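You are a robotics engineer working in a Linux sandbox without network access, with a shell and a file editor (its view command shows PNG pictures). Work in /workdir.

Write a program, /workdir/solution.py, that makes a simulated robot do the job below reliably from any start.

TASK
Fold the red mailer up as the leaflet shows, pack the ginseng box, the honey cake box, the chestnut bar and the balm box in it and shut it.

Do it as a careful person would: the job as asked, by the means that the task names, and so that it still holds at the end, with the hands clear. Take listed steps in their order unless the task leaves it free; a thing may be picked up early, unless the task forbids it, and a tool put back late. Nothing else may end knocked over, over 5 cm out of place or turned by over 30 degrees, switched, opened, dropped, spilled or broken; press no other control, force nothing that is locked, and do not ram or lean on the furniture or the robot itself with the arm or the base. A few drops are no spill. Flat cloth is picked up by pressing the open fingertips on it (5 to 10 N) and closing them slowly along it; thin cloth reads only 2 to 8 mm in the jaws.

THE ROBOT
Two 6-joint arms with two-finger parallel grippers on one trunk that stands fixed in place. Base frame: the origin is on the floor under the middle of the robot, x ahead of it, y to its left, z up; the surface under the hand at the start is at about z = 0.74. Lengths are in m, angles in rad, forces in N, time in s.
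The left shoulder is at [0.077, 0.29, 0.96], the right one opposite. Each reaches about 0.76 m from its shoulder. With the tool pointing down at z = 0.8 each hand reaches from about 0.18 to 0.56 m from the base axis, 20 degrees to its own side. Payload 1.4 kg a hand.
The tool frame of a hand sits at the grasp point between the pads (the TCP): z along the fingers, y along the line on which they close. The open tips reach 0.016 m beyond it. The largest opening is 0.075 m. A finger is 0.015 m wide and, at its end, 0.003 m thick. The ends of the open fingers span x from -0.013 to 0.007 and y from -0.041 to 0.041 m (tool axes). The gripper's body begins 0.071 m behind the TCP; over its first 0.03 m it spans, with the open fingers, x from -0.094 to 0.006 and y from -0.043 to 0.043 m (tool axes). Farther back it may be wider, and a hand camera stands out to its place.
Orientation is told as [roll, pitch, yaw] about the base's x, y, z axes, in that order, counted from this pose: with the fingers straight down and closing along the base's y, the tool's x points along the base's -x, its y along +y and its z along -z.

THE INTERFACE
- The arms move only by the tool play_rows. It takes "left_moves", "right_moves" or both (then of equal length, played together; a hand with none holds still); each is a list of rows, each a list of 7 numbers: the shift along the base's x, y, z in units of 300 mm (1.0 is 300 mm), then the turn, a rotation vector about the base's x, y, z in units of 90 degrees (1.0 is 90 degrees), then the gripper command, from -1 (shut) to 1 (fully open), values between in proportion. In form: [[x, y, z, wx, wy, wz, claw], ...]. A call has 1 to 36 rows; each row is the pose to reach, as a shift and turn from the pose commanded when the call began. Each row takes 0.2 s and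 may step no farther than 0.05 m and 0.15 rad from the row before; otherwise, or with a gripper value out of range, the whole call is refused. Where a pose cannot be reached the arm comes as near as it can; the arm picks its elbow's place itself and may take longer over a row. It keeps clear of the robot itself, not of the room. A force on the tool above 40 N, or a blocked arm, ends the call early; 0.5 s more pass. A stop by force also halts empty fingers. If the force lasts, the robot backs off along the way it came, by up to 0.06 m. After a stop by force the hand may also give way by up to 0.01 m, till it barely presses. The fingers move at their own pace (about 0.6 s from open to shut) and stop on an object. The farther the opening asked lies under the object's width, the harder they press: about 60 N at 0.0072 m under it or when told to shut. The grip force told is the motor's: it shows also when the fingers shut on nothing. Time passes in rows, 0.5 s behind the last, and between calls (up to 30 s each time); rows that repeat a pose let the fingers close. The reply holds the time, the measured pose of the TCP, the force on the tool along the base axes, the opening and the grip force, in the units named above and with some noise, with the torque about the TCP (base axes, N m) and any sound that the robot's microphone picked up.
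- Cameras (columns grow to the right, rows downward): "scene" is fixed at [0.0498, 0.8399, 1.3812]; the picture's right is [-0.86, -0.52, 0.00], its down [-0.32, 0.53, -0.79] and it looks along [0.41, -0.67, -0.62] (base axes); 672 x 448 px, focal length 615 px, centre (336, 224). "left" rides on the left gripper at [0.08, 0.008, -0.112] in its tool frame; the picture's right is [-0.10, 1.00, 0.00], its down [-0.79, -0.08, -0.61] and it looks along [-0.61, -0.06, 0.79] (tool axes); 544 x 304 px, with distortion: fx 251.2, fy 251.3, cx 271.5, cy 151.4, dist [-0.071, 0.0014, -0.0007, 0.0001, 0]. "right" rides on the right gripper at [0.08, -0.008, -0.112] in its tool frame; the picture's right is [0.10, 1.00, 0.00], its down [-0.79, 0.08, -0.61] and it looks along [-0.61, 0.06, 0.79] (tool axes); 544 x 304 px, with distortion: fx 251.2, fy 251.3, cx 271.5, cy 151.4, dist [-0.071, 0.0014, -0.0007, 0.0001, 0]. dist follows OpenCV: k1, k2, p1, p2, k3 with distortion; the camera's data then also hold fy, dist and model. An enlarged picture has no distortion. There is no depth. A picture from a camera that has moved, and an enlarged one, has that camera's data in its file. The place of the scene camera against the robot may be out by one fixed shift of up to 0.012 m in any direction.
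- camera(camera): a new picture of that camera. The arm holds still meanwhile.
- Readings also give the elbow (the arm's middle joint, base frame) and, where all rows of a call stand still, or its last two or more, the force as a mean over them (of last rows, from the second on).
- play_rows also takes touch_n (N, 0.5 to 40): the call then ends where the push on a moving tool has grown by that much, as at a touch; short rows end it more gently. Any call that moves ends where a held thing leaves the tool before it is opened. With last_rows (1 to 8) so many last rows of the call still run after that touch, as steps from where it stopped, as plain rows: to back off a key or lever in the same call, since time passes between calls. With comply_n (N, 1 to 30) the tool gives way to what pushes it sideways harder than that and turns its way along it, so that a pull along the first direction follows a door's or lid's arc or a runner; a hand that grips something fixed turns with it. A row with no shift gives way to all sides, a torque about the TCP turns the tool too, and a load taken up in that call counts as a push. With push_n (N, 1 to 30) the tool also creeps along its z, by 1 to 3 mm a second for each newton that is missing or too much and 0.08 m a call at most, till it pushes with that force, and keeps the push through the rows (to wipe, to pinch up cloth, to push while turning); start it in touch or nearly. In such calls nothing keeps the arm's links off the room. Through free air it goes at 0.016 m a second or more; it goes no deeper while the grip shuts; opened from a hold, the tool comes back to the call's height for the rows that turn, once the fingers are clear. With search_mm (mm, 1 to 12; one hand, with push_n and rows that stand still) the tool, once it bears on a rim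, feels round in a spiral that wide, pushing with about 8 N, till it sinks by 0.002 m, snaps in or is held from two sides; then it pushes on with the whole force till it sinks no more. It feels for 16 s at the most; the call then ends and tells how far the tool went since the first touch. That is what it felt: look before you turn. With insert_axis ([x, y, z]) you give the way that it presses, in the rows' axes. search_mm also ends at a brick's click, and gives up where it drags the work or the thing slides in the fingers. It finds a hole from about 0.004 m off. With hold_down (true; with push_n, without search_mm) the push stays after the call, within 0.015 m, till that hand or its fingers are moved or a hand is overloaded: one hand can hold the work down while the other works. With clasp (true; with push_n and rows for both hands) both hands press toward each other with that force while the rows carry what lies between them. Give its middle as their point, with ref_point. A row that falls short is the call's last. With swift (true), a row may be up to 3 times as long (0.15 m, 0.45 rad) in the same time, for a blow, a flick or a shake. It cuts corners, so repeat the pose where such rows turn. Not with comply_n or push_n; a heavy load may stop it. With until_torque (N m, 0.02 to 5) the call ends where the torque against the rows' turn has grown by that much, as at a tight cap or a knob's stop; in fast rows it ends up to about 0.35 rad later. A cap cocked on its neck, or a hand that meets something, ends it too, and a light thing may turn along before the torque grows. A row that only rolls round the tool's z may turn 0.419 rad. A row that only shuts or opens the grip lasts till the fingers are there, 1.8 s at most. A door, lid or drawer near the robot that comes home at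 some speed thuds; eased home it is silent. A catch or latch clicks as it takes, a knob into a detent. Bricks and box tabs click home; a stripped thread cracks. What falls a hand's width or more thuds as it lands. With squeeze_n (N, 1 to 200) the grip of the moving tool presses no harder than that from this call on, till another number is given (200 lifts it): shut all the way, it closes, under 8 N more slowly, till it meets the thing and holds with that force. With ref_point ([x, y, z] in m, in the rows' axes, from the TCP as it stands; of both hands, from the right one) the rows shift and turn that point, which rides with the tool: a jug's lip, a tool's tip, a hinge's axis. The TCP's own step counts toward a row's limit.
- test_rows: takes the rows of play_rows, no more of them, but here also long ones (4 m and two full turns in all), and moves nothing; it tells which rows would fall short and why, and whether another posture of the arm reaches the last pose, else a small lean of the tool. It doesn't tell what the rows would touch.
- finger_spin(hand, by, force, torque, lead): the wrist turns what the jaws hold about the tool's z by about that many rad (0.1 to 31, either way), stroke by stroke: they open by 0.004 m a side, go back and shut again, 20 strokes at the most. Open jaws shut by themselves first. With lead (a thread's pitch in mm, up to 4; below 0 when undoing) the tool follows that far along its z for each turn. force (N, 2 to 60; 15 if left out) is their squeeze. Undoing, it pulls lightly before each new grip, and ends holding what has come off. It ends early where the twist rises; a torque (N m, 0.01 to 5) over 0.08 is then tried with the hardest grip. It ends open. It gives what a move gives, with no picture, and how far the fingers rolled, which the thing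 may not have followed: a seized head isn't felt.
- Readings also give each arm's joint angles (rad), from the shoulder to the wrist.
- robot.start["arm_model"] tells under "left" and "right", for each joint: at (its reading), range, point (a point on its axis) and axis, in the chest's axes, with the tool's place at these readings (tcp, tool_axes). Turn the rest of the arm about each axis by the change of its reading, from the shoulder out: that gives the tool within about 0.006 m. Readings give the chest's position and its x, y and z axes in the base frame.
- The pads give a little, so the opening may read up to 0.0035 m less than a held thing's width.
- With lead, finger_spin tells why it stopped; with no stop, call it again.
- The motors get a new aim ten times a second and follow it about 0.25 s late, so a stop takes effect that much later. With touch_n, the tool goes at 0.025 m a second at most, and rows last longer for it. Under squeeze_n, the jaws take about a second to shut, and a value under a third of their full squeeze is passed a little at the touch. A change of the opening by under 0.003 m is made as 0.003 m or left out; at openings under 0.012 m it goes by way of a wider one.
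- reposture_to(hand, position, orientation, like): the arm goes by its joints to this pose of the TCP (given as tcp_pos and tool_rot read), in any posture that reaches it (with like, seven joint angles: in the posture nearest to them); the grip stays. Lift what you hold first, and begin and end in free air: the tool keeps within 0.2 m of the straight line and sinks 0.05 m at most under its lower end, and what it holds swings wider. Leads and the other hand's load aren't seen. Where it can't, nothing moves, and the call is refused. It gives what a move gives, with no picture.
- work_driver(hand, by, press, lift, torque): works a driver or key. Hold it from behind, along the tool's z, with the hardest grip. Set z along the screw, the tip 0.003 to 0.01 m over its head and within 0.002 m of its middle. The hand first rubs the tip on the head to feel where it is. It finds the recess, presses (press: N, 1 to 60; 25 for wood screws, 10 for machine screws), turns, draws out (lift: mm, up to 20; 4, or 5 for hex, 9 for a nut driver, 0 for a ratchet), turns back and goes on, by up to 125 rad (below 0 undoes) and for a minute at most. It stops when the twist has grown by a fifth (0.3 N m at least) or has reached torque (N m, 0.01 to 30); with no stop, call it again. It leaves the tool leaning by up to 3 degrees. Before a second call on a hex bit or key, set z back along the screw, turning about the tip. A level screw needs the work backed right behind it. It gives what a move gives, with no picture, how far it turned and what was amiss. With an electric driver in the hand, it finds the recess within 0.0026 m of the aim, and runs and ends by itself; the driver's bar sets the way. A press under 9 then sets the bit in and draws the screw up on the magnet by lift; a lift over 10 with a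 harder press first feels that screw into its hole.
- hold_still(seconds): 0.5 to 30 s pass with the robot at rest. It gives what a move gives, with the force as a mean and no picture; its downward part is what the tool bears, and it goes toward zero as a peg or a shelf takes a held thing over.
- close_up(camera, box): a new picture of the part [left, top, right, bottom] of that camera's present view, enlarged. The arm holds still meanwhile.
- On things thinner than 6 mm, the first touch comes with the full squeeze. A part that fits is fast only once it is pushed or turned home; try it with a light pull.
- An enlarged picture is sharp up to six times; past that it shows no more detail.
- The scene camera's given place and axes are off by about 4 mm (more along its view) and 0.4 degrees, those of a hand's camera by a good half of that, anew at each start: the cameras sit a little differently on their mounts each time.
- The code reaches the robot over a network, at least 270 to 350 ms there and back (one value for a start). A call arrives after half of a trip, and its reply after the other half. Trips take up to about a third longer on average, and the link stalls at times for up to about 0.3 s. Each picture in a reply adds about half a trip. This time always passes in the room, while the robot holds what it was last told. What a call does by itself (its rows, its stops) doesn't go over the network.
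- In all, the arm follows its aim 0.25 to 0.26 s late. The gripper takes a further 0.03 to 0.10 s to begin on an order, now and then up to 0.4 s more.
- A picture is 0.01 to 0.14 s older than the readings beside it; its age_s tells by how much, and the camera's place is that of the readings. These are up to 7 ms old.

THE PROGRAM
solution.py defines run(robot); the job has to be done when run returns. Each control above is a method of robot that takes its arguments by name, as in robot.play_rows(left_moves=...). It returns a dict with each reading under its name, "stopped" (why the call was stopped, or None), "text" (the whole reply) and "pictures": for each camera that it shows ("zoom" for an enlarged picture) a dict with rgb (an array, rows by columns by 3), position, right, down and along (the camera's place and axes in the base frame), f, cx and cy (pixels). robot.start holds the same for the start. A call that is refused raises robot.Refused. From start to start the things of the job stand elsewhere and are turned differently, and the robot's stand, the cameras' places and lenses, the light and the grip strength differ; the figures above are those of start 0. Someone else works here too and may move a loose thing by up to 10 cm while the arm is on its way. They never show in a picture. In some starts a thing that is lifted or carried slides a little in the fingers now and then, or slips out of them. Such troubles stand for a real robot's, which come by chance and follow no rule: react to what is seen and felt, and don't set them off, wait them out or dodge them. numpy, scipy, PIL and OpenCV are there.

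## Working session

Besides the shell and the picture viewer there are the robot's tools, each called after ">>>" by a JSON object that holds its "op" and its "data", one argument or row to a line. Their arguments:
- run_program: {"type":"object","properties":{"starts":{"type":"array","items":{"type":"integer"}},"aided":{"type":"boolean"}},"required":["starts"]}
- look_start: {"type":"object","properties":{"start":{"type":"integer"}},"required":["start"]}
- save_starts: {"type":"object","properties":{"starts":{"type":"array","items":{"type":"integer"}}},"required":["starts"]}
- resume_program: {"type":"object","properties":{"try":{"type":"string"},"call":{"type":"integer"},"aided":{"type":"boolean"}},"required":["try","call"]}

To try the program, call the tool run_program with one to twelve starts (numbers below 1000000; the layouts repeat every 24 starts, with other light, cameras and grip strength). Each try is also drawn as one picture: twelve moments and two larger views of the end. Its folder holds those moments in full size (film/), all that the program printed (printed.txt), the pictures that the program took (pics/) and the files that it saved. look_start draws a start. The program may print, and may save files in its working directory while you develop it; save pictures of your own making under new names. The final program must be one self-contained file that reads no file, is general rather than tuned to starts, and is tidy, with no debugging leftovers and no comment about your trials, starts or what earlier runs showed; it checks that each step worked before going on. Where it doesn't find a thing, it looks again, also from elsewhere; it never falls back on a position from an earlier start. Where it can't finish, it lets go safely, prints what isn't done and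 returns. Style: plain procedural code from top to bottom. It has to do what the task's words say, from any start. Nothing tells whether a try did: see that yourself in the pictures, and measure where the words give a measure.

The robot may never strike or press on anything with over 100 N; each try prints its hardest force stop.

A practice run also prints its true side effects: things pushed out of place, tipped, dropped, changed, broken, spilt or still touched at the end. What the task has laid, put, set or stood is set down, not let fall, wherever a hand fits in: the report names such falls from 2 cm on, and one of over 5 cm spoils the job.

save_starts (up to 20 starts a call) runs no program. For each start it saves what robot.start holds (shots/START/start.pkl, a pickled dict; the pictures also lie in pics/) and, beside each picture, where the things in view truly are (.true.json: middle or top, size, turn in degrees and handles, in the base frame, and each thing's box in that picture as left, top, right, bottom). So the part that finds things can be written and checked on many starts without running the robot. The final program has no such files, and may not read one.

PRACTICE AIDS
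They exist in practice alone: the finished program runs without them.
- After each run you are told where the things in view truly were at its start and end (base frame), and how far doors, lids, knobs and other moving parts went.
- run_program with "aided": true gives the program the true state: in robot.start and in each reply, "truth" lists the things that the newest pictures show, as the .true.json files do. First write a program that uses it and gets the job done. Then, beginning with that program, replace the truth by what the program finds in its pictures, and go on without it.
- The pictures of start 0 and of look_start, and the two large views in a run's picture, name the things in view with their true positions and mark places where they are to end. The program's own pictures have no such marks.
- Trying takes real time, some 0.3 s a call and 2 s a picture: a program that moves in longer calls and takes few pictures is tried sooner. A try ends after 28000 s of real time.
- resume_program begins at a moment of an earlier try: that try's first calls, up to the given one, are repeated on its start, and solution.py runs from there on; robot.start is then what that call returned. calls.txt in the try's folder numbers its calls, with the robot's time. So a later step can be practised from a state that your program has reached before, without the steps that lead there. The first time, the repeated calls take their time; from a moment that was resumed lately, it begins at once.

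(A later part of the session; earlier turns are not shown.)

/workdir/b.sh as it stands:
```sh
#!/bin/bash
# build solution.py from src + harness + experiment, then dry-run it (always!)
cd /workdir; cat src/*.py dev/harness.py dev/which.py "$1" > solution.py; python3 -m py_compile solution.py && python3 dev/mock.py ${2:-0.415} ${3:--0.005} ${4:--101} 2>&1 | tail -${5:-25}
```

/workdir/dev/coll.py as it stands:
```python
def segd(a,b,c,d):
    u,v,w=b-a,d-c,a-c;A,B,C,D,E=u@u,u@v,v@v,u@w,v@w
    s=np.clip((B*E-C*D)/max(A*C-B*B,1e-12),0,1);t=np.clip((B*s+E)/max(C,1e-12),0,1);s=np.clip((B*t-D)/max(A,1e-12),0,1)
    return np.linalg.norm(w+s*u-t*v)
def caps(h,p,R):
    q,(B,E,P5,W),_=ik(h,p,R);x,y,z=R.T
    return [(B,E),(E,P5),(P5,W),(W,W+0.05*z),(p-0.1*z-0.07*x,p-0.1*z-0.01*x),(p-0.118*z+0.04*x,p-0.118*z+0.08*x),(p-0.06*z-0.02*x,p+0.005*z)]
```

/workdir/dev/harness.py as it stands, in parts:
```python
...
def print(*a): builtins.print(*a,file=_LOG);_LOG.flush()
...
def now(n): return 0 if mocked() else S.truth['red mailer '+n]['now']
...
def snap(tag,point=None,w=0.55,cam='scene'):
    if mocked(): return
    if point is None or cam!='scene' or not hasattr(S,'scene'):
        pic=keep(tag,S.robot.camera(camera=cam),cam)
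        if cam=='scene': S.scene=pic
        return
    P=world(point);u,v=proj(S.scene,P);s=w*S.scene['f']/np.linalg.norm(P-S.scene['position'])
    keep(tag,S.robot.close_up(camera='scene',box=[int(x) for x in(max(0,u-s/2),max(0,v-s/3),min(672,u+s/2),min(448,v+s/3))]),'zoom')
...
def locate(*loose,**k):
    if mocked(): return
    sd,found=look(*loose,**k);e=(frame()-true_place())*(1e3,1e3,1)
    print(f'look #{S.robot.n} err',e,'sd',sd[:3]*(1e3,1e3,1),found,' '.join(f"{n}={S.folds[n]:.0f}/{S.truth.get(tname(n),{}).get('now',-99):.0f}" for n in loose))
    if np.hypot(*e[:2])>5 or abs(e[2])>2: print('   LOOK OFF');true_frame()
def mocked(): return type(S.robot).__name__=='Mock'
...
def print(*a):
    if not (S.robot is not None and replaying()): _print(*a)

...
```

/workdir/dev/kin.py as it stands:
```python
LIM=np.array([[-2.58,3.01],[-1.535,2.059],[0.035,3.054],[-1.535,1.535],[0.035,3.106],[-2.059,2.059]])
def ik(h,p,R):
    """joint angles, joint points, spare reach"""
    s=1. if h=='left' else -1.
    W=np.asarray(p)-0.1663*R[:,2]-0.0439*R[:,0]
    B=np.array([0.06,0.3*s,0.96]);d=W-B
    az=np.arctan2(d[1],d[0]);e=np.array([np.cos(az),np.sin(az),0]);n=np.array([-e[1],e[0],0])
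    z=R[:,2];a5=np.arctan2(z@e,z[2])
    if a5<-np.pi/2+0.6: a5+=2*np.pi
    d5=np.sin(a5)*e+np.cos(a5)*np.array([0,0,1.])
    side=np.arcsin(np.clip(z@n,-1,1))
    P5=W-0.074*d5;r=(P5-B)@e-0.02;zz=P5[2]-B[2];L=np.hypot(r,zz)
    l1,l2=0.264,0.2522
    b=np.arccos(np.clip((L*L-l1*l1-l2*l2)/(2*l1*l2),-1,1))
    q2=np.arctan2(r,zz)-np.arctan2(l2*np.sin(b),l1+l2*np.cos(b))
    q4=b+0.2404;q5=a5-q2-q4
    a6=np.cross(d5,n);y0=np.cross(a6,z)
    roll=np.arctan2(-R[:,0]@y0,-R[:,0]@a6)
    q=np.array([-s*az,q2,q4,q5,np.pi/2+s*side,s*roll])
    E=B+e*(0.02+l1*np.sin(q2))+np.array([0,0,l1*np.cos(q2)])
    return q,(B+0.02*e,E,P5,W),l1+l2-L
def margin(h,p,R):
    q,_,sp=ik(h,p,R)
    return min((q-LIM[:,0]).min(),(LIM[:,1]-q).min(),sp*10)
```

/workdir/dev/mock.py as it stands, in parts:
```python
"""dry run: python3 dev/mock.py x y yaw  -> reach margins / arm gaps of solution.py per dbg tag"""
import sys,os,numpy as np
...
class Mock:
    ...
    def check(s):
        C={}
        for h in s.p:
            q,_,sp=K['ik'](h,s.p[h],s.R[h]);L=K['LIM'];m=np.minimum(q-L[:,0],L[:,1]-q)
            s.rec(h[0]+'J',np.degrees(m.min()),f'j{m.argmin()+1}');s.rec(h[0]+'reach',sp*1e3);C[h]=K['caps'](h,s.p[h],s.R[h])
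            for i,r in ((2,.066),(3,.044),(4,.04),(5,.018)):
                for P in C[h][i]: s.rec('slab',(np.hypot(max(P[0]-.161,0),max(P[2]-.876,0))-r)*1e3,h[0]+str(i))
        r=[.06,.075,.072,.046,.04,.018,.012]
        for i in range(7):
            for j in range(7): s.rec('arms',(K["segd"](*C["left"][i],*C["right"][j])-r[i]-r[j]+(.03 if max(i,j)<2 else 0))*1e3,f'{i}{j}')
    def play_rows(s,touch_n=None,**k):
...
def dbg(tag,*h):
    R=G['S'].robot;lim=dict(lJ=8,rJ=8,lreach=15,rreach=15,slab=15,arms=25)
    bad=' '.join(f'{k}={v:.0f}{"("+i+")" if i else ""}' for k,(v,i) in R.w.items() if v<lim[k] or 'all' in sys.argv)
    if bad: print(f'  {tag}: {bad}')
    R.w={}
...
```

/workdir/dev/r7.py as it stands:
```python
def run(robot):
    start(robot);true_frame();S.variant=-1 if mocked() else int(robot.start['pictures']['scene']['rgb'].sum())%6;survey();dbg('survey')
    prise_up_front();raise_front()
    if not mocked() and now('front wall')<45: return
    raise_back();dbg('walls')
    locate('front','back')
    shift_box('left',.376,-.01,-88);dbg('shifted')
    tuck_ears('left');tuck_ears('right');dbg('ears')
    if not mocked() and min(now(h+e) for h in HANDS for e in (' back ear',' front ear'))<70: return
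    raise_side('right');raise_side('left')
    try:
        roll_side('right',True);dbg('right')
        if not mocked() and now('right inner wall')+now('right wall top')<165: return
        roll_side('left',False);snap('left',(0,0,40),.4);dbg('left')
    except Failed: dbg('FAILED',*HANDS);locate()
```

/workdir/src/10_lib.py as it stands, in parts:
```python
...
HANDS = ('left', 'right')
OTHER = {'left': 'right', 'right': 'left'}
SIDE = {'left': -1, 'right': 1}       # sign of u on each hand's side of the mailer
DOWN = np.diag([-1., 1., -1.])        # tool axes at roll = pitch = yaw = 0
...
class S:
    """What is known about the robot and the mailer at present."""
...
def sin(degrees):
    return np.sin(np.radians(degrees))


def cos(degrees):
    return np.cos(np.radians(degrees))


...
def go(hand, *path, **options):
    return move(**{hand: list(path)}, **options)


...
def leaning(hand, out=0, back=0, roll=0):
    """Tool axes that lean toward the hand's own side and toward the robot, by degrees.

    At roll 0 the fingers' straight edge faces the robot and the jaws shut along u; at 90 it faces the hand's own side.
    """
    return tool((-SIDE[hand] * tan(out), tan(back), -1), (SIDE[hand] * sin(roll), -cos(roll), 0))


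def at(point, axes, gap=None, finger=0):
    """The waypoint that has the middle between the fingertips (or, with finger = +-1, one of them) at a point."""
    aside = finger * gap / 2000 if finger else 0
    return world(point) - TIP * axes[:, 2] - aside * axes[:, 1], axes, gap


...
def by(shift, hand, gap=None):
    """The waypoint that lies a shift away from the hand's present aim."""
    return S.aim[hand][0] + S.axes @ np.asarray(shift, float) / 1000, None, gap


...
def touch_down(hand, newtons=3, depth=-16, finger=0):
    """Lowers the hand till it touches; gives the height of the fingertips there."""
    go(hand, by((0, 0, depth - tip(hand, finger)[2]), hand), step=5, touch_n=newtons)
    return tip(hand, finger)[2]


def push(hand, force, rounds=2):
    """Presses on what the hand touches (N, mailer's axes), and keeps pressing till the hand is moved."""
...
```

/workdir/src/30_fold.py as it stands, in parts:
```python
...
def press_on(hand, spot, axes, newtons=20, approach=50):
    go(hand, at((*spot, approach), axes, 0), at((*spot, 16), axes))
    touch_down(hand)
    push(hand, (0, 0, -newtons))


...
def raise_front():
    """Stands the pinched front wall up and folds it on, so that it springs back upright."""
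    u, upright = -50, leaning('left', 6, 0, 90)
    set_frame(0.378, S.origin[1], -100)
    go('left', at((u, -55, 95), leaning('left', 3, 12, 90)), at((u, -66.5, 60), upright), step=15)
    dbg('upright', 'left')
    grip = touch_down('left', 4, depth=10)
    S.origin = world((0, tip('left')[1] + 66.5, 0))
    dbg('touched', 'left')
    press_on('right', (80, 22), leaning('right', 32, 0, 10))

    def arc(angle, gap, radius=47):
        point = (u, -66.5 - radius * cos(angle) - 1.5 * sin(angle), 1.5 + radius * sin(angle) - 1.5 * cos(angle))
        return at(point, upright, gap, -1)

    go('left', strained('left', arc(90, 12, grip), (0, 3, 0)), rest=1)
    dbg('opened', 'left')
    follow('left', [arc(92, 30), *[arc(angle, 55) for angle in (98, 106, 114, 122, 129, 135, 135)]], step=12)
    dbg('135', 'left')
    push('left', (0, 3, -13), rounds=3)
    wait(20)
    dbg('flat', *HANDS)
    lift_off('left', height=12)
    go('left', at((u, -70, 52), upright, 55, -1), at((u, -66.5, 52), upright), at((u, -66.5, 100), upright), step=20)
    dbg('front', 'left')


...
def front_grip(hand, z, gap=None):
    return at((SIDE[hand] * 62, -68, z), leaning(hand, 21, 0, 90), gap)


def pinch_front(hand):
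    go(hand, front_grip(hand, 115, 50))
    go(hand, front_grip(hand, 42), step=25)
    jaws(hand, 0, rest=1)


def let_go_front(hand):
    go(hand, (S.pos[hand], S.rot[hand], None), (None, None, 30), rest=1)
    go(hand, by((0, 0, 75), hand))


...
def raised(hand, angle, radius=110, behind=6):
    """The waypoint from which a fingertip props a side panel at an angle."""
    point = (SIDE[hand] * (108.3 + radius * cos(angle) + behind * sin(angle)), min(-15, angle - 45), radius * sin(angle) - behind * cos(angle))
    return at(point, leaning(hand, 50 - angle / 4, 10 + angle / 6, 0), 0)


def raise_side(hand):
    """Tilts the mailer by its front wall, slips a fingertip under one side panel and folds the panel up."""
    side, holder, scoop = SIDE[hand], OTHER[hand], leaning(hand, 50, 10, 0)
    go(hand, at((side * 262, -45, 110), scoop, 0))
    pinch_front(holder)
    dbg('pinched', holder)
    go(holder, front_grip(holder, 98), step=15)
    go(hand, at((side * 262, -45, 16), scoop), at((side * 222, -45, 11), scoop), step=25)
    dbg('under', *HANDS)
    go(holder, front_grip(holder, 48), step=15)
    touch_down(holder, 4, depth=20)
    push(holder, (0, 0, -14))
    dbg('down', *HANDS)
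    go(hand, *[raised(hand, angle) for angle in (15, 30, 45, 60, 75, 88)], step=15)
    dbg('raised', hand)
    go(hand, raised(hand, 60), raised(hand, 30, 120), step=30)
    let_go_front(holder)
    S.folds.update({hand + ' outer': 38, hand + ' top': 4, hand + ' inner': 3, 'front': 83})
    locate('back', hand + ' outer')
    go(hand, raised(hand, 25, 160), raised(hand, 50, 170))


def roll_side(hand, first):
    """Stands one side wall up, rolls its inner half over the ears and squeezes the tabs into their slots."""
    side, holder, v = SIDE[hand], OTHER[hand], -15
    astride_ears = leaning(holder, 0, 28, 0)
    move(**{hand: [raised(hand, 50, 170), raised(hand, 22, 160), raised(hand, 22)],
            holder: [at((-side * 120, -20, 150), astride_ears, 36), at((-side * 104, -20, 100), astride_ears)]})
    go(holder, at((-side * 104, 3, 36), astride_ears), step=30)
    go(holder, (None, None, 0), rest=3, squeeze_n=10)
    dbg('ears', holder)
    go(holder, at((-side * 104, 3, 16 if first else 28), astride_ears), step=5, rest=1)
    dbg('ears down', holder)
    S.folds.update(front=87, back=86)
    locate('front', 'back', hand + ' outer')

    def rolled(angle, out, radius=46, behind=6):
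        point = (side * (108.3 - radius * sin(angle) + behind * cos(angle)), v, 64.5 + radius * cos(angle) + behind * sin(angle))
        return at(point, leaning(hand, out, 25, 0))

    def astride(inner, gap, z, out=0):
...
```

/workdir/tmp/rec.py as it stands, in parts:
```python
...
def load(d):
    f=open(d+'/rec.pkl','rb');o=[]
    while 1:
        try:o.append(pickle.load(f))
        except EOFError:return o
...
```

```bash
cd /workdir; sed -n '/^ears/,$p' runs/046_start9/log.txt | cut -c1-230; for s in 13 37 61; do echo == $s; sed -n '/^upright/,/^holding/p' runs/046_start$s/log.txt | cut -c1-200; done; echo == 57; head -12 runs/046_start57/log.txt | cut -c1-200
```

```text
ears #151  bw=80 fw=75 lbe=90 lfe=90 rbe=89 rfe=92 |M[ 1. -0.  1.] 1
pinched #155 l[-61 -64 43] lag[-1 -4 -1] F[0.1 0.2 2.7] o2.5 g54 T0.21 bw=79 fw=89 lbe=90 lfe=90 rfe=92 |M[1. 4. 2.] 1
under #157 l[-63 -67 98] lag[ 1 -1 0] F[-1.4 -0.1 -1.1] o2.5 g54 T0.01 r[223 -46 12] lag[-1 1 -1] F[ 0  0.8 -0.8] fw=66 lbe=90 lfe=90 rbe=89 rfe=92 |M[-1. -4. 29.] 1 tilt23
down #161 l[-62 -68 42] lag[-12 -7 -5] F[ 1.1 0.5 12.1] o2.5 g54 T0.06 r[224 -46 10] lag[-0 0 0] F[ 1.8 0 -0.2] bw=76 fw=89 lbe=90 lfe=90 rfe=92 riw=4 row=9 rwt=5 |M[2. 0. 2.] 1
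raised #162 r[120 -17 109] lag[-2 2 1] F[ 0.7 0.4 -1 ] fw=89 lbe=90 lfe=90 rbe=89 rfe=92 riw=6 row=81 rwt=7 |M[-1.  4.  2.] 2
look #168 err [-0.2 -0.1  0.2] sd [0.8 1.  0.2] [220, 115, 145] back=77/76 right outer=35/37
pinched #173 r[ 61 -66 43] lag[ 1 -2 -1] F[0.5 0.1 2.6] o2.5 g54 T-0.14 bw=76 fw=90 lfe=90 rbe=89 rfe=92 riw=1 row=36 rwt=1 |M[-0.  0.  2.] -0
under #175 l[-217 -48  18] lag[-5 3 -7] F[-4.3 0.5 7.6] r[ 67 -72 99] lag[-5 4 -1] F[ 1.9 -1.2 -0.4] o2.5 g54 T0.00 fw=68 lfe=90 low=3 rbe=89 rfe=92 riw=1 row=36 rwt=1 |M[  8. -10.  30.] -0 tilt22
down #178 l[-217 -48  19] lag[ 0 -0 0] F[-1.3 -0.2 1.5] r[ 63 -70 42] lag[ 6 -2 -6] F[ 2.5 -0.2 15.9] o2.5 g54 T0.19 fw=90 lfe=90 liw=6 low=11 lwt=7 rbe=89 rfe=92 riw=1 row=36 rwt=1 |M[ 2. -3.  2.] -0
raised #179 l[-121 -16 106] lag[3 1 3] F[-0.8 1.6 -0.6] fw=90 lbe=90 lfe=90 liw=6 low=79 lwt=6 rbe=89 rfe=92 row=36 rwt=1 |M[ 2. -3.  2.] -0
look #185 err [-0.2  1.1 -0.2] sd [0.8 1.  0.2] [121, 186, 97] back=75/76 left outer=37/36
ears #189 l[-107  3  37] lag[ 3 -0 -1] F[ 0  0.1 -0.4] o2.2 g27 T-0.02 bw=75 fw=82 lbe=90 lfe=88 liw=1 low=36 lwt=1 rfe=92 riw=1 row=36 rwt=1 |M[2. 1. 1.] 0
ears down #190 l[-85  7 24] lag[-19 -4 -8] F[-0.4 -6.9 22.6] o2.9 g12 T-0.09 bw=81 fw=92 lbe=110 lfe=110 liw=1 low=36 lwt=1 rfe=92 riw=1 row=36 rwt=1 |M[2. 1. 1.] 0
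look #193 err [3.6 2.1 0.3] sd [1.4 1.  0.3] [168, 29, 108] front=82/92 back=81/81 right outer=34/36
raised #194 r[116 -13 107] lag[-2 -2 3] F[0.3 1.2 0.7] fw=92 lbe=110 lfe=110 low=36 lwt=1 rbe=89 rfe=92 riw=3 row=86 rwt=4 |M[ 2. -4.  1.] -0
rolled #195 r[ 68 -13 78] lag[-4 -2 -1] F[ 3 -0.8 2.2] fw=92 lbe=110 lfe=110 liw=1 low=36 lwt=1 rbe=94 rfe=92 riw=15 row=90 rwt=63 |M[ 2. -4.  1.] -0
   !! stopped in row 12 (right hand): the force on the tool passed its limit at 49 N (the readings are from after the stop); the commanded pose is
FAILED #196 l[-83  3 26] lag[0 0 0] F[-0.6 -0.4 3.5] o2.9 g12 T-0.11 r[ 91 -13 64] lag[0 0 0] F[-0.1 -4.2 15.8] o49.7 fw=92 lbe=110 lfe=110 liw=1 low=36 lwt=1 rbe=90 rfe=92 riw=28 row=86 rwt=73 |M[ 2. -4.  1.] -0
look #199 err [2.2 4.  0.3] sd [0.7 1.5 0.3] [167, 39, 2] 
== 13
upright #45 l[-53 -58 62] lag[ 3 -9 -2] F[-1.7 -0.9 2.3] o2.3 g55 T0.30 bw=36 fw=80 lfe=-1 low=2 lwt=1 |M[-7. 14. 21.] 3 tilt8
touched #46 l[-55 -66 48] lag[0 0 0] F[ 1.2 -0.6 0.5] o2.3 g56 T0.22 bw=31 fw=84 lfe=-2 low=2 lwt=1 |M[-11.   5.  10.] 3 tilt3
   !! right hand out of reach, approached as far as the arm can: row 5 (row 5: the arm would meet the other arm; short by 0.009 m and 0.122 rad)
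opened #51 l[-48 -57 49] lag[ 2 8 -0] F[-1.5 -2.4 1.6] o12.5 bw=17 fw=66 lfe=-1 low=1 row=2 |M[-15.   8.  21.] 2 tilt17
135 #59 l[-57 -9 40] lag[22 43 -4] F[-5.8 -9.2 3.8] o55.8 g4 T-0.09 bw=18 fw=86 lfe=-1 low=1 lwt=1 row=2 |M[-17.  25.  22.] -3 tilt18
flat #63 l[-59 -12 26] lag[ 8 24 -3] F[-2.3 -4.3 2.4] o55.8 r[54 93 4] lag[ 20 -1 -18] F[ 1.3 -0.8 15 ] bw=12 fw=92 lfe=-1 low=1 lwt=1 row=2 |M[-18.  24.  15.] -3 tilt12
front #65 l[-46 -68 98] lag[-4 1 2] F[ 0.3 -0.1 -1.1] o55.4 bw=18 fw=52 lfe=-1 row=2 |M[-17.  25.  22.] -3 tilt18
look #73 err [-19.6  -1.6   5.9] sd [0.9 1.4 0.3] [17, 14, 19] front=85/52 back=32/6
   LOOK OFF
holding #73 l[-144 -56  3] lag[-19  8 -17] F[-0.6 -2.2 19.7] bw=6 fw=52 lfe=-2 liw=1 lwt=1 |M[0. 0. 2.] 0
== 37
upright #44 l[-54 -58 63] lag[ 4 -9 -3] F[-0  0.1 1.4] o2.2 g56 T0.30 bw=38 fw=80 lfe=-1 low=2 lwt=1 |M[-8. 14. 20.] 3 tilt8
touched #45 l[-56 -66 48] lag[0 0 0] F[0.2 0.2 0.5] o2.2 g56 T0.23 bw=32 fw=84 lfe=-2 low=2 lwt=1 |M[-11.   4.   9.] 2 tilt3
   !! right hand out of reach, approached as far as the arm can: row 5 (row 5: the arm would meet the other arm; short by 0.009 m and 0.105 rad)
opened #50 l[-49 -56 50] lag[ 2 7 -0] F[-0.1 -2.5 0.7] o12.6 bw=17 fw=64 lfe=-1 low=1 row=2 |M[-14.  10.  21.] 1 tilt17
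135 #58 l[-56 -14 40] lag[ 9 36 -4] F[-1.9 -9.6 7.8] o55.1 g3 T-0.23 bw=25 fw=76 lfe=-1 low=2 lwt=1 row=2 |M[-18.  19.  29.] -2 tilt25
flat #62 l[-56 -17 36] lag[ 8 10 -7] F[ 1 -4.4 8 ] o55.5 g6 T0.16 r[54 85 3] lag[ 20  4 -17] F[-0.9 -0.8 13.2] bw=22 fw=78 lfe=-1 low=2 lwt=1 row=2 |M[-18.  18.  26.] -1 tilt22
front #64 l[-47 -68 98] lag[-3 1 2] F[ 0.5 -0.9 -0.1] o54.4 bw=21 fw=46 row=2 |M[-18.  18.  26.] -1 tilt21
look #73 err [ 14.1 -29.6 -40. ] sd [4.  4.4 0.9] [15, 1, 4] front=82/46 back=45/0
   LOOK OFF
holding #73 l[-128  81  3] lag[-15 13 -17] F[-0.2 0.3 18 ] rfe=-1 |M[0. 0. 8.] 0 tilt5
== 61
upright #45 l[-54 -57 62] lag[ 4 -9 -2] F[-0.7 0.2 1.8] o2.6 g56 T0.26 bw=37 fw=80 lfe=-1 low=2 lwt=1 |M[-6. 14. 20.] 3 tilt8
touched #46 l[-56 -66 48] lag[0 0 0] F[ 1.5 -0.2 0.9] o2.6 g56 T0.20 bw=31 fw=84 lfe=-2 low=2 lwt=1 |M[-11.   3.   8.] 3 tilt3
   !! right hand out of reach, approached as far as the arm can: row 5 (row 5: the arm would meet the other arm; short by 0.006 m and 0.087 rad)
opened #51 l[-50 -56 49] lag[3 8 0] F[-0.6 -2.7 0.4] o12.6 bw=20 fw=61 lfe=-1 low=2 rlw=1 row=2 |M[-12.   8.  24.] 2 tilt20
135 #59 l[-55 -13 44] lag[ 7 35 -9] F[ -0.2 -10.9 13.3] o55.6 g6 T-0.35 bw=30 fw=66 lfe=-1 low=2 lwt=1 rlw=1 row=2 |M[-13.  18.  35.] 2 tilt30
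flat #62 l[-54 -15 44] lag[ 2 5 -7] F[ 2.4 -3.7 9.6] o55.8 g7 T0.09 r[55 82 3] lag[ 23  0 -19] F[-1.6 0.4 14 ] bw=29 fw=66 lfe=-1 low=2 lwt=1 rlw=1 row=2 |M[-13.  18.  34.] 2 tilt29
front #64 l[-50 -66 98] lag[-0 -0 2] F[ 0  0.3 -1.1] o54.6 bw=23 fw=46 lfe=-1 low=2 rlw=1 row=2 |M[-13.  14.  28.] 2 tilt23
look #73 err [ 10.7 -19.3 -33.5] sd [5.6 7.3 2.3] [5, 0, 0] front=82/46 back=38/25
   LOOK OFF
holding #73 l[-130  78  4] lag[-13 16 -17] F[-0.5 -0.2 18.5] low=3 |M[ 0.  0. 30.] 0 tilt25
== 57
survey [231, 249, 159, 180, 150, 163, 179, 177, 171, 232, 113, 164, 207, 86, 181]
tie [ 1.5 -4.5  0.5] [ 0.1 -0.1  0.8  2.1  0.1 -2.2] [-0.1 -0.2  0.1 -1.9  1.7  1. ]
survey #22   |M[0. 0. 1.] 0
pushing #28 r[ 33 114  7] lag[ 11  2 -14] F[-0.8 0.8 8.5]  |M[0. 0. 2.] 0
dragged #29 r[30 93 6] lag[ 14 -19 -13] F[0.5 6.4 8.1]  |M[ -3. -13.   2.] -1
held #31 l[ -51 -132  -1] lag[ 1 0 -5] F[ 1.4 -2.2 15.5] r[ 33 106  3] lag[ 34 -14 -29] F[-0.3 2.1 18.2]  |M[-3. -1.  2.] -1
20 #33 l[ -51 -118  64] lag[11 32 -2] F[-1 -7.1 0.5] bw=16 fw=6 |M[-3.  2. 21.] -1 tilt17
down #34 l[ -50 -146  11] lag[-0 -2 1] F[0.7 0.7 0.1]  |M[-3. -1.  2.] -1 tilt1
scoop #38 l[-47 -93 19] lag[ 2 10 4] F[-0.3 -3.5 0.7] o75.0  |M[-4. -1.  2.] -1 tilt1
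10 #39 l[-45 -84 54] lag[0 5 3] F[ 0.5 0.8 -0.1] o75.0 fw=1 |M[-4. -1.  2.] -1
85 #40 l[-46 85 189] lag[-2 0 1] F[-1.1 -2.5 -1.2] o75.0 r[ 33 103  1] lag[ 34 -11 -28] F[-1.3 1 20.5]  |M[-4. -1.  2.] -1
48 #42 l[-48 -15 146] lag[-1 1 2] F[0.8 1.2 0.1] o75.0 fw=1 |M[-4. -1.  2.] -1
```

```bash
cd /workdir && tail -22 runs/040_start9/log.txt | cut -c1-250; echo; ls runs/040_start9 runs/046_start9 | head -80; cat tmp/kv.py
```

```text
   !! right hand out of reach, approached as far as the arm can: row 6 (row 6: joint 4 at its end (1 is at the shoulder); short by 0.01 m and 0.017 rad)
behind #89 r[166 63 76] lag[0 0 0] F[0.1 0.8 0.2] lbe=-9 rbe=-9 rlw=1 |M[0. 0. 1.] -81
   !! right hand out of reach, approached as far as the arm can: row 2 (row 2: joint 4 at its end (1 is at the shoulder); short by 0.009 m and 0.035 rad)
120 #90 r[163 62 65] lag[0 0 0] F[-0.4 -0.4 1 ] lbe=-9 rbe=-9 rlw=1 |M[0. 0. 1.] -81
ear #93 r[64 43 22] lag[ 1 -0 -1] F[ 0.2 -0.3 0.7] bw=83 lbe=-9 rbe=-9 rlw=57 |M[-4.  7.  1.] -79
rest #95 r[136 27 20] lag[-1 2 1] F[-1 -1.7 0.3] lbe=-9 rbe=-9 |M[-4.  7.  1.] -79
behind #96 r[147 -95 21] lag[-1 1 0] F[ 0.3 -0.2 0.1] lbe=-9 llw=18 |M[-3.  7.  1.] -79
120 #97 r[ 92 -21 19] lag[-4 -1 2] F[ 1 -0.4 0.2] fw=80 lbe=-9 rbe=-9 rfe=112 |M[-4.  7.  1.] -79
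ear #100 r[ 63 -42 20] lag[-1 -2 1] F[ 1 -0.5 -0.4] fw=76 lbe=-9 rbe=-9 rfe=158 |M[-3.  7.  1.] -79
rest #102 r[133 -28 20] lag[ 1 -1 1] F[ 0.4 0.5 -1.1] lbe=-9 rbe=-9 rfe=94 |M[-3.  7.  1.] -79
ears #105  lbe=-9 llw=18 rfe=94 rlw=57 |M[-3.  7.  2.] -79
   !! right hand out of reach, approached as far as the arm can: row 9 (row 9: joint 4 at its end (1 is at the shoulder); short by 0.01 m and 0.07 rad)
pinched #108 l[-55 -65 43] lag[-0 -3 -1] F[ 1.4 -0.1 -0.4] o2.5 bw=81 fw=91 lbe=-9 llw=18 |M[-4.  7.  2.] -77
under #110 l[-57 -67 103] lag[ 2 -1 2] F[ 0.5 0.2 -0.6] o2.5 r[216 -11 15] lag[ 1 -1 1] F[-1.1 -1  0.3] fw=65 rbe=-5 rfe=94 row=1 |M[-6. -2. 32.] -76 tilt26
down #114 l[-55 -69 41] lag[-2 -1 -6] F[-4.9 -0.5 11.4] o2.5 r[218 -10 14] lag[-0 -0 0] F[ 0.2 0.5 -0.1] bw=75 fw=91 rbe=-8 rfe=94 riw=5 row=8 rwt=6 |M[-4.  5.  2.] -77
raised #115 r[118 -10 108] lag[-3 -2 2] F[ 2.8 0.9 -0.7] fw=92 rbe=-15 rfe=94 riw=11 rlw=57 row=75 rwt=12 |M[-4.  5.  2.] -77
rolled #120 r[ 63 -12 80] lag[-2 -2 -1] F[ 2.1 -0.8 2.2] bw=64 fw=92 rfe=94 riw=13 rlw=57 row=90 rwt=61 |M[-5.  5.  2.] -77 tilt1
astride #122 r[ 88 -11 77] lag[ 5 -1 -3] F[-0.9 1.3 1.8] o61.6 fw=92 rbe=-13 rfe=94 riw=11 rlw=57 row=88 rwt=69 |M[-5.  5.  2.] -77 tilt1
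deep #123 r[95 -6 29] lag[ 4 -6 -4] F[-1.3 0.1 3 ] o29.2 bw=60 fw=91 rbe=-8 rfe=93 riw=51 row=90 rwt=98 |M[-6.  6.  2.] -76
squeezed #125 r[99 -6 28] lag[ 6 -6 -6] F[ 2.4 -4.1 10.7] o15.8 bw=60 fw=91 rbe=-8 rfe=90 riw=85 row=89 rwt=83 |M[-6.  6.  1.] -76
off #127 r[104 -12 109] lag[1 0 1] F[ 0.7 -0.1 -0.4] o36.0 fw=91 rbe=-8 rfe=89 riw=43 rlw=57 row=50 rwt=54 |M[-6.  6.  2.] -76
right #131  fw=83 rbe=-8 rfe=89 riw=43 rlw=57 row=50 rwt=54 |M[-5.  7.  1.] -76

runs/040_start9:
calls.txt
film
film.png
k001_walls.pkl
k002_ears.pkl
k003_rolled.pkl
k004_deep.pkl
k005_right.pkl
log.txt
pics
printed.txt
rec.idx
rec.pkl
solution.py

runs/046_start9:
calls.txt
film
film.png
log.txt
pics
printed.txt
rec.idx
rec.pkl
solution.py
v002_left.pkl
v003_right.pkl
v005_left.pkl
v006_right.pkl
v008_left.pkl
v009_right.pkl
v011_left.pkl
v012_right.pkl
v014_left.pkl
v015_right.pkl
v017_left.pkl
v018_right.pkl
v020_scene.pkl
v021_left.pkl
v022_right.pkl
v070_scene.pkl
v071_left.pkl
v072_right.pkl
v090_scene.pkl
v091_left.pkl
v092_right.pkl
v104_scene.pkl
v105_left.pkl
v106_right.pkl
v123_scene.pkl
v124_left.pkl
v125_right.pkl
v130_scene.pkl
v131_left.pkl
v132_right.pkl
v149_scene.pkl
v150_left.pkl
v151_right.pkl
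v166_scene.pkl
v167_left.pkl
v168_right.pkl
v183_scene.pkl
v184_left.pkl
v185_right.pkl
v191_scene.pkl
v192_left.pkl
v193_right.pkl
v197_scene.pkl
v198_left.pkl
v199_right.pkl
import sys,pickle,glob,numpy as np
from PIL import Image, ImageDraw
def km(files,cols,out,scale=1.0):
    ks=[pickle.load(open(f,'rb')) for f in files]
    ims=[Image.fromarray(k['pic']['rgb']) for k in ks]
    w=int(max(i.width for i in ims)*scale);h=int(max(i.height for i in ims)*scale)
    rows=(len(ims)+cols-1)//cols
    M=Image.new('RGB',(w*cols,h*rows))
    for n,i in enumerate(ims):
        s=min(w/i.width,h/i.height)
        i=i.resize((int(i.width*s),int(i.height*s)),Image.LANCZOS)
        ImageDraw.Draw(i).text((3,3),files[n].split('/')[-1][:-4],fill=(0,255,0))
        M.paste(i,((n%cols)*w,(n//cols)*h))
    M.save(out)
if __name__=='__main__':
    d=sorted(glob.glob('/workdir/runs/*'))[-1] if sys.argv[1]=='.' else glob.glob('/workdir/runs/'+sys.argv[1]+'*')[0]
    fs=[]
    for p in sys.argv[4:] or ['']: fs+=sorted(glob.glob(d+'/k*'+p+'*.pkl'))
    km(fs,int(sys.argv[2]),'/workdir/tmp/m1.png',float(sys.argv[3]))
```

```bash
cd /workdir && sed -i "s#'/k\*'+p#'/[kv]*'+p#" tmp/kv.py && python3 tmp/kv.py 046_start9 2 1.1 191_ 193_ 197_ 198_ && cat runs/046_start13/calls.txt | sed -n 44,50p | cut -c1-200
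```

```text
44 96.4 s play_rows
45 98.5 s play_rows
46 100.3 s play_rows
47 102.2 s play_rows
48 105.1 s play_rows
49 107.0 s play_rows
50 108.4 s play_rows
```

View /workdir/tmp/m1.png

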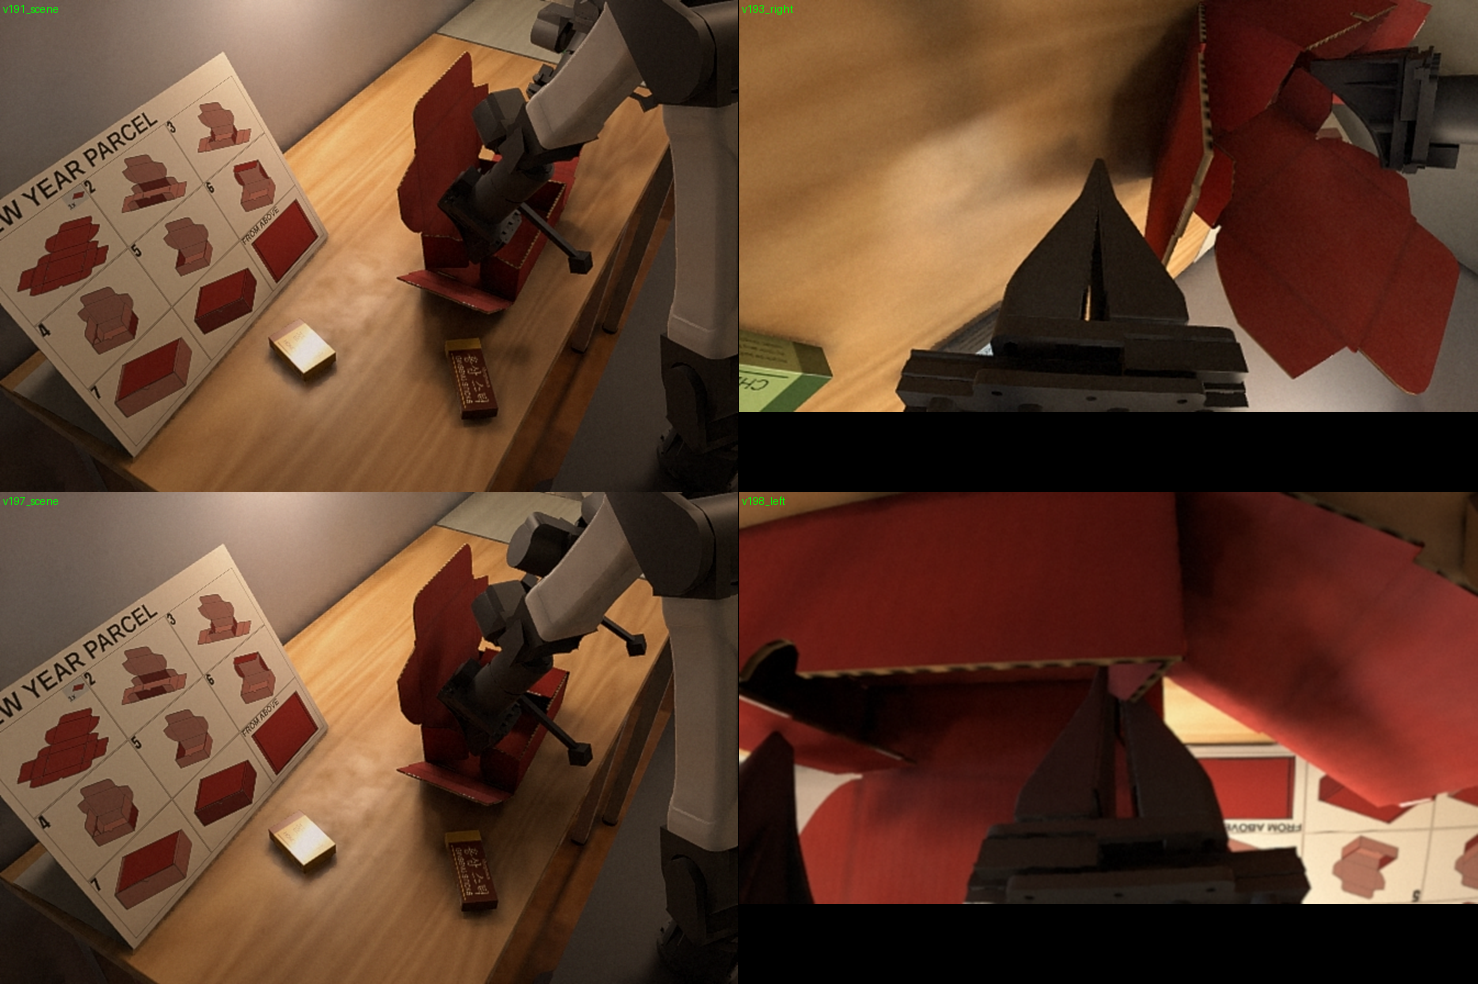

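```bash
cd /workdir && for r in 041 042 043; do echo == $r; sed -n '/^raised/,$p' runs/${r}_start9/log.txt | cut -c1-220 | tail -12; done; cat dev/coll.py | head -30; cat > tmp/t4.py <<'EOF'
exec(open('/workdir/dev/geo.py').read())
import pickle
f=open('/workdir/runs/046_start13/rec.pkl','rb');R=[pickle.load(f) for _ in range(50)]
for i in (45,46,47,48):
    r=R[i][1];P={h:(np.array(r[h+'_tcp_pos']),Rotation.from_euler('xyz',r[h+'_tool_rot']).as_matrix()@DOWN) for h in HANDS}
    A,B=caps('left',*P['left']),caps('right',*P['right']);rr=[.06,.075,.072,.046,.04,.018,.012]
    d=sorted(((segd(*A[i],*B[j])-rr[i]-rr[j]+(.03 if max(i,j)<2 else 0))*1e3,i,j) for i in range(7) for j in range(7))[:3]
    print(i,P['left'][0]*1e3,P['right'][0]*1e3,np.degrees(r['left_joint angles']),np.degrees(r['right_joint angles']),[(round(a),b,c) for a,b,c in d])
print(R[47][1]['text'][:600])
EOF
python3 tmp/t4.py
```

```text
== 041
== 042
opened #209 l[-111 -16  90] lag[6 1 3] F[ 0.3 -0.4 -0.3] o36.0 fw=89 lbe=85 lfe=94 liw=49 low=80 lwt=28 rfe=96 riw=39 row=45 rwt=17 |M[-4.  2.  1.] -86
   !! stopped in row 5 (left hand): the force on the tool passed its limit at 53 N (the readings are from after the stop); the commanded pose is n
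astride #211 l[-107 -20  77] lag[14 5 -3] F[-7.3 -5.2 27.2] o61.6 fw=88 lbe=104 lfe=118 liw=67 low=91 lwt=19 rfe=96 riw=39 row=45 rwt=17 |M[-4.  2.  1.] -86
   !! stopped in row 3 (left hand): the force on the tool passed its limit at 48 N (the readings are from after the stop); the commanded pose is n
deep #212 l[-106 -19  80] lag[0 0 0] F[-3.2 -2.2 16.5] o58.0 fw=88 lbe=104 lfe=113 liw=66 low=91 lwt=21 rfe=96 riw=39 row=45 rwt=17 |M[-4.  3.  2.] -86
touched #214 l[-93 -16 80] lag[ 0 -0 -0] F[-1.1 -1.4 4.6] o28.8 fw=88 lbe=105 lfe=98 liw=62 low=91 lwt=24 rfe=96 riw=39 row=45 rwt=17 |M[-4.  3.  1.] -86
squeezed #216 l[-107 -15  83] lag[ 2 -0 2] F[0.1 0.9 2.7] fw=88 lbe=78 lfe=94 liw=61 low=66 lwt=33 rfe=96 riw=39 row=45 rwt=17 |M[-4.  3.  1.] -86
pressed #218 l[-108 -15  80] lag[ 3 -0 -1] F[-1.7 -2.4 7.3] fw=88 lbe=77 lfe=94 liw=63 low=65 lwt=35 rfe=96 riw=39 row=45 rwt=17 |M[-4.  3.  1.] -86
opened #219 l[-109 -16  89] lag[4 1 3] F[-1.1 -0.4 1.3] o36.0 fw=88 lbe=85 lfe=94 liw=49 low=81 lwt=28 rfe=96 riw=39 row=45 rwt=17 |M[-4.  3.  2.] -86
   !! stopped in row 5 (left hand): the force on the tool passed its limit at 57 N (the readings are from after the stop); the commanded pose is n
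off #221 l[-109 -17 102] lag[4 2 8] F[ 0.4 0.1 -0.1] o36.4 fw=88 lbe=83 lfe=94 liw=44 low=77 lwt=23 rfe=96 riw=39 row=45 rwt=17 |M[-4.  3.  1.] -86
left #224  fw=83 lbe=83 lfe=94 liw=45 low=75 lwt=24 rfe=96 riw=39 row=45 rwt=17 |M[-3.  3.  1.] -85
== 043
raised #129 r[114 -18 108] lag[0 3 2] F[ 1.2 -1  0.3] lbe=78 lfe=79 liw=2 low=6 lwt=3 rbe=87 rfe=91 riw=9 row=79 rwt=14 |M[-6. 14.  1.] -80
rolled #130 r[ 65 -17 78] lag[-2 2 -2] F[ 3.6 -2.1 1.6] fw=86 lbe=78 lfe=79 liw=2 low=6 lwt=3 rfe=91 riw=17 row=90 rwt=61 |M[-6. 14.  1.] -80
   !! stopped in row 12 (right hand): the force on the tool passed its limit at 47 N (the readings are from after the stop); the commanded pose is
def segd(a,b,c,d):
    u,v,w=b-a,d-c,a-c;A,B,C,D,E=u@u,u@v,v@v,u@w,v@w
    s=np.clip((B*E-C*D)/max(A*C-B*B,1e-12),0,1);t=np.clip((B*s+E)/max(C,1e-12),0,1);s=np.clip((B*t-D)/max(A,1e-12),0,1)
    return np.linalg.norm(w+s*u-t*v)
def caps(h,p,R):
    q,(B,E,P5,W),_=ik(h,p,R);x,y,z=R.T
    return [(B,E),(E,P5),(P5,W),(W,W+0.05*z),(p-0.1*z-0.07*x,p-0.1*z-0.01*x),(p-0.118*z+0.04*x,p-0.118*z+0.08*x),(p-0.06*z-0.02*x,p+0.005*z)]
45 [334.  53. 817.] [496. -76. 806.] [ 46.  35.   0.  97.  48.  87. -51.] [16. 56.  0. 68. 56. 70. 97.] [(85, 2, 1), (87, 2, 5), (109, 3, 5)]
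46 [336.  54. 802.] [496. -76. 806.] [ 46.  36.   0.  98.  45.  87. -51.] [16. 56.  0. 68. 56. 70. 97.] [(83, 2, 5), (85, 2, 1), (106, 1, 5)]
47 [336.  54. 802.] [458. -88. 804.] [ 46.  36.   0.  98.  45.  87. -51.] [16. 47.  0. 86. 41. 69. 70.] [(30, 2, 5), (47, 4, 5), (52, 3, 5)]
48 [338.  57. 802.] [458. -88. 769.] [ 46.  36.   0.  98.  45.  88. -52.] [15. 51.  0. 88. 35. 68. 70.] [(44, 4, 5), (46, 2, 5), (55, 3, 5)]
t: 102.2
left_tcp_pos: [0.336, 0.0538, 0.802]
left_tool_rot: [-0.023, -0.04, -1.695]
left_ft_force: [0.5, -1.0, 1.2]
left_torque: [0.24, -0.17, -0.07]
left_opening: 0.0023
left_finger_force: 56.3
left_joint angles: [0.799, 0.637, 0.0, 1.709, 0.789, 1.525, -0.895]
left_elbow: [0.183, 0.1731, 1.172]
right_tcp_pos: [0.458, -0.0884, 0.8037]
right_tool_rot: [0.231, 0.3, -0.904]
right_ft_force: [-0.1, 0.0, -0.5]
right_torque: [-0.04, -0.02, 0.02]
right_opening: 0.0
right_finger_force: 42.8
right_joint angles: [0.271, 0.812, 0.0, 1.506, 0.717, 1.21, 1.229]
right_elbow: [0.264, -0.243, 1.142]
right ha
```

```bash
cd /workdir && cp src/30_fold.py tmp/30_fold_046.py && python3 - <<'EOF'
s=open('src/30_fold.py').read()
i=s.index("def raise_side(hand):")
s=s[:i]+'''def raise_side(hand):
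    """Tilts the mailer by its front wall, slips a fingertip under one side panel and folds the panel up."""
    side, holder, scoop = SIDE[hand], OTHER[hand], leaning(hand, 50, 10, 0)
    go(hand, at((side * 262, -45, 110), scoop, 0))
    pinch_front(holder)
    dbg('pinched', holder)
    go(holder, front_grip(holder, 98), step=15)
    go(hand, at((side * 262, -45, 16), scoop), at((side * 222, -45, 11), scoop), step=25)
    dbg('under', *HANDS)
    go(holder, front_grip(holder, 48), step=15)
    touch_down(holder, 4, depth=20)
    push(holder, (0, 0, -14))
    dbg('down', *HANDS)
    go(hand, *[raised(hand, angle) for angle in (15, 30, 45, 60, 75, 88)], step=15)
    dbg('raised', hand)


def leave_side(hand):
    go(hand, raised(hand, 60), raised(hand, 30, 120), step=30)
    let_go_front(OTHER[hand])
    S.folds.update({hand + ' outer': 38, hand + ' top': 4, hand + ' inner': 3, 'front': 83})
    locate('back', hand + ' outer')
    go(hand, raised(hand, 25, 160), raised(hand, 50, 170))


def take_up_side(hand):
    holder = OTHER[hand]
    go(hand, raised(hand, 50, 170), raised(hand, 22, 160), raised(hand, 22))
    pinch_front(holder)
    touch_down(holder, 4, depth=20)
    push(holder, (0, 0, -14))
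    go(hand, *[raised(hand, angle) for angle in (45, 60, 75, 88)], step=20)
    dbg('raised', *HANDS)


def roll_side(hand):
    """Rolls the inner half of a propped side wall over the ears and squeezes its tabs into their slots."""
    side, holder, v = SIDE[hand], OTHER[hand], -12

    def rolled(angle, out, gap=75, radius=46, behind=6):
        point = (side * (108.3 - radius * sin(angle) + behind * cos(angle)), v, 64.5 + radius * cos(angle) + behind * sin(angle))
        return at(point, leaning(hand, out, 25, 0), gap, side)

    def astride(inner, gap, z, out=0):
        return at((side * (inner + gap / 2), v, z), leaning(hand, out, 25, 0), gap)

    go(hand, rolled(3, 24, 0), *[rolled(3, 22, gap) for gap in (15, 30, 45, 60, 75)], step=12)
    dbg('open', hand)
    if not go(hand, *[rolled(angle, 22 - angle / 4) for angle in (12, 30, 50, 68, 82)], step=12): raise Failed
    dbg('rolled', *HANDS)
    if not go(hand, astride(62, 75, 60), astride(64, 75, 46), step=6, rest=1): raise Failed
    dbg('over', hand)
    snap('over', (side * 90, 0, 30), 0.3)
    if not go(hand, astride(66, 60, 44), astride(68, 44, 40), astride(74, 37, 32), step=4, rest=1): raise Failed
    dbg('half', hand)
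    for _ in range(6):
        S.variant = variant = (1, 5, 2, 0, 3, 4)[S.tries % 6]
        S.tries += 1
        go(hand, astride(78, 34, 24), astride(80, 32, 15), step=6, rest=1, squeeze_n=200)
        dbg(f'V{variant} deep', hand)
        if variant == 0:
            go(hand, astride(105, 0, 17), rest=4)
        elif variant == 1:
            go(hand, astride(84, 28, 16, -5), astride(92, 18, 16, 0), astride(105, 0, 17, 4), swing=0.06, rest=3)
            dbg('shut', hand)
            go(hand, astride(105, 0, 18, 12), swing=0.06, rest=2)
            dbg('rocked', hand)
            go(hand, astride(105, 0, 18, -3), swing=0.06, rest=2)
        elif variant == 2:
            for _ in range(3):
                go(hand, astride(105, 0, 18), rest=3)
                dbg('pulse', hand)
                gap = S.gap[hand] + 6
                go(hand, astride(111 - gap, gap, 18), rest=1)
            go(hand, astride(105, 0, 18), rest=3)
        elif variant == 3:
            go(hand, astride(105, 0, 22), astride(105, 0, 48), step=3, rest=2, squeeze_n=18)
            dbg('risen', hand)
            go(hand, astride(105, 0, 20), step=4, rest=1)
        elif variant == 5:
            go(hand, astride(80, 50, 15), astride(104, 30, 14), step=4, rest=1)
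            dbg('pushed', hand)
            go(hand, astride(120, 30, 14), step=4, rest=1)
            dbg('pushed more', hand)
            go(hand, astride(105, 0, 16), rest=4)
        else:
            go(hand, astride(76, 37, 54), astride(105, 0, 56), rest=4)
            dbg('top', hand)
            go(hand, astride(105, 0, 56, 18), swing=0.06, rest=2)
            dbg('top rocked', hand)
            go(hand, astride(105, 0, 56, -8), swing=0.06, rest=2)
        dbg('squeezed', hand)
        snap('squeezed', (side * 90, 0, 30), 0.22)
        if S.gap[hand] < 12 and variant not in (1, 3):
            go(hand, (None, None, 0), rest=1, squeeze_n=14)
            go(hand, by((0, 0, -8), hand), step=3, rest=1)
            dbg('pressed', hand)
        go(hand, astride(78, 35, 24), rest=2, squeeze_n=200)
        dbg('opened', hand)
        if mocked() or now(hand + ' inner wall') + now(hand + ' wall top') > 172:
            break
    go(hand, astride(80, 44, 40), astride(80, 44, 110), step=25)
    dbg('off', hand)
    let_go_front(holder)
    S.folds.update({hand + ' outer': 90, hand + ' top': 90, hand + ' inner': 90, 'front': 86, 'back': 86})
    locate('back', hand + ' outer')
'''
s=s.replace("""    press_on('right', (80, 22), leaning('right', 32, 0, 10))""","""    press_on('right', (80, 22), leaning('right', 32, 0, 10))""")
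open('src/30_fold.py','w').write(s)
s=open('dev/r7.py').read()
i=s.index("    raise_side('right')")
s=s[:i]+'''    raise_side('right');leave_side('right');raise_side('left');S.tries=0
    try:
        roll_side('left');dbg('left')
        if not mocked() and now('left inner wall')+now('left wall top')<165: return
        take_up_side('right');roll_side('right');snap('right',(0,0,40),.4);dbg('right')
    except Failed: dbg('FAILED',*HANDS);locate()
'''
open('dev/r7.py','w').write(s)
s=open('dev/mock.py').read()
s=s.replace("+(.03 if max(i,j)<2 else 0))*1e3,f'{i}{j}')","+(.03 if max(i,j)<2 else -.022 if 5 in(i,j) else 0))*1e3,f'{i}{j}')")
open('dev/mock.py','w').write(s)
EOF
./b.sh dev/r7.py 0.415 -0.005 -101 40; sed -n 176,181p runs/046_start9/calls.txt
```

```text
(0.415, -0.005, -101.0)
  scoop: slab=8(l2)
  opened: arms=12(25)
  ear: arms=24(52)
  time 450
176 407.1 s play_rows
177 408.6 s play_rows
178 410.0 s play_rows
179 413.5 s play_rows
180 415.4 s play_rows
181 417.0 s play_rows
```

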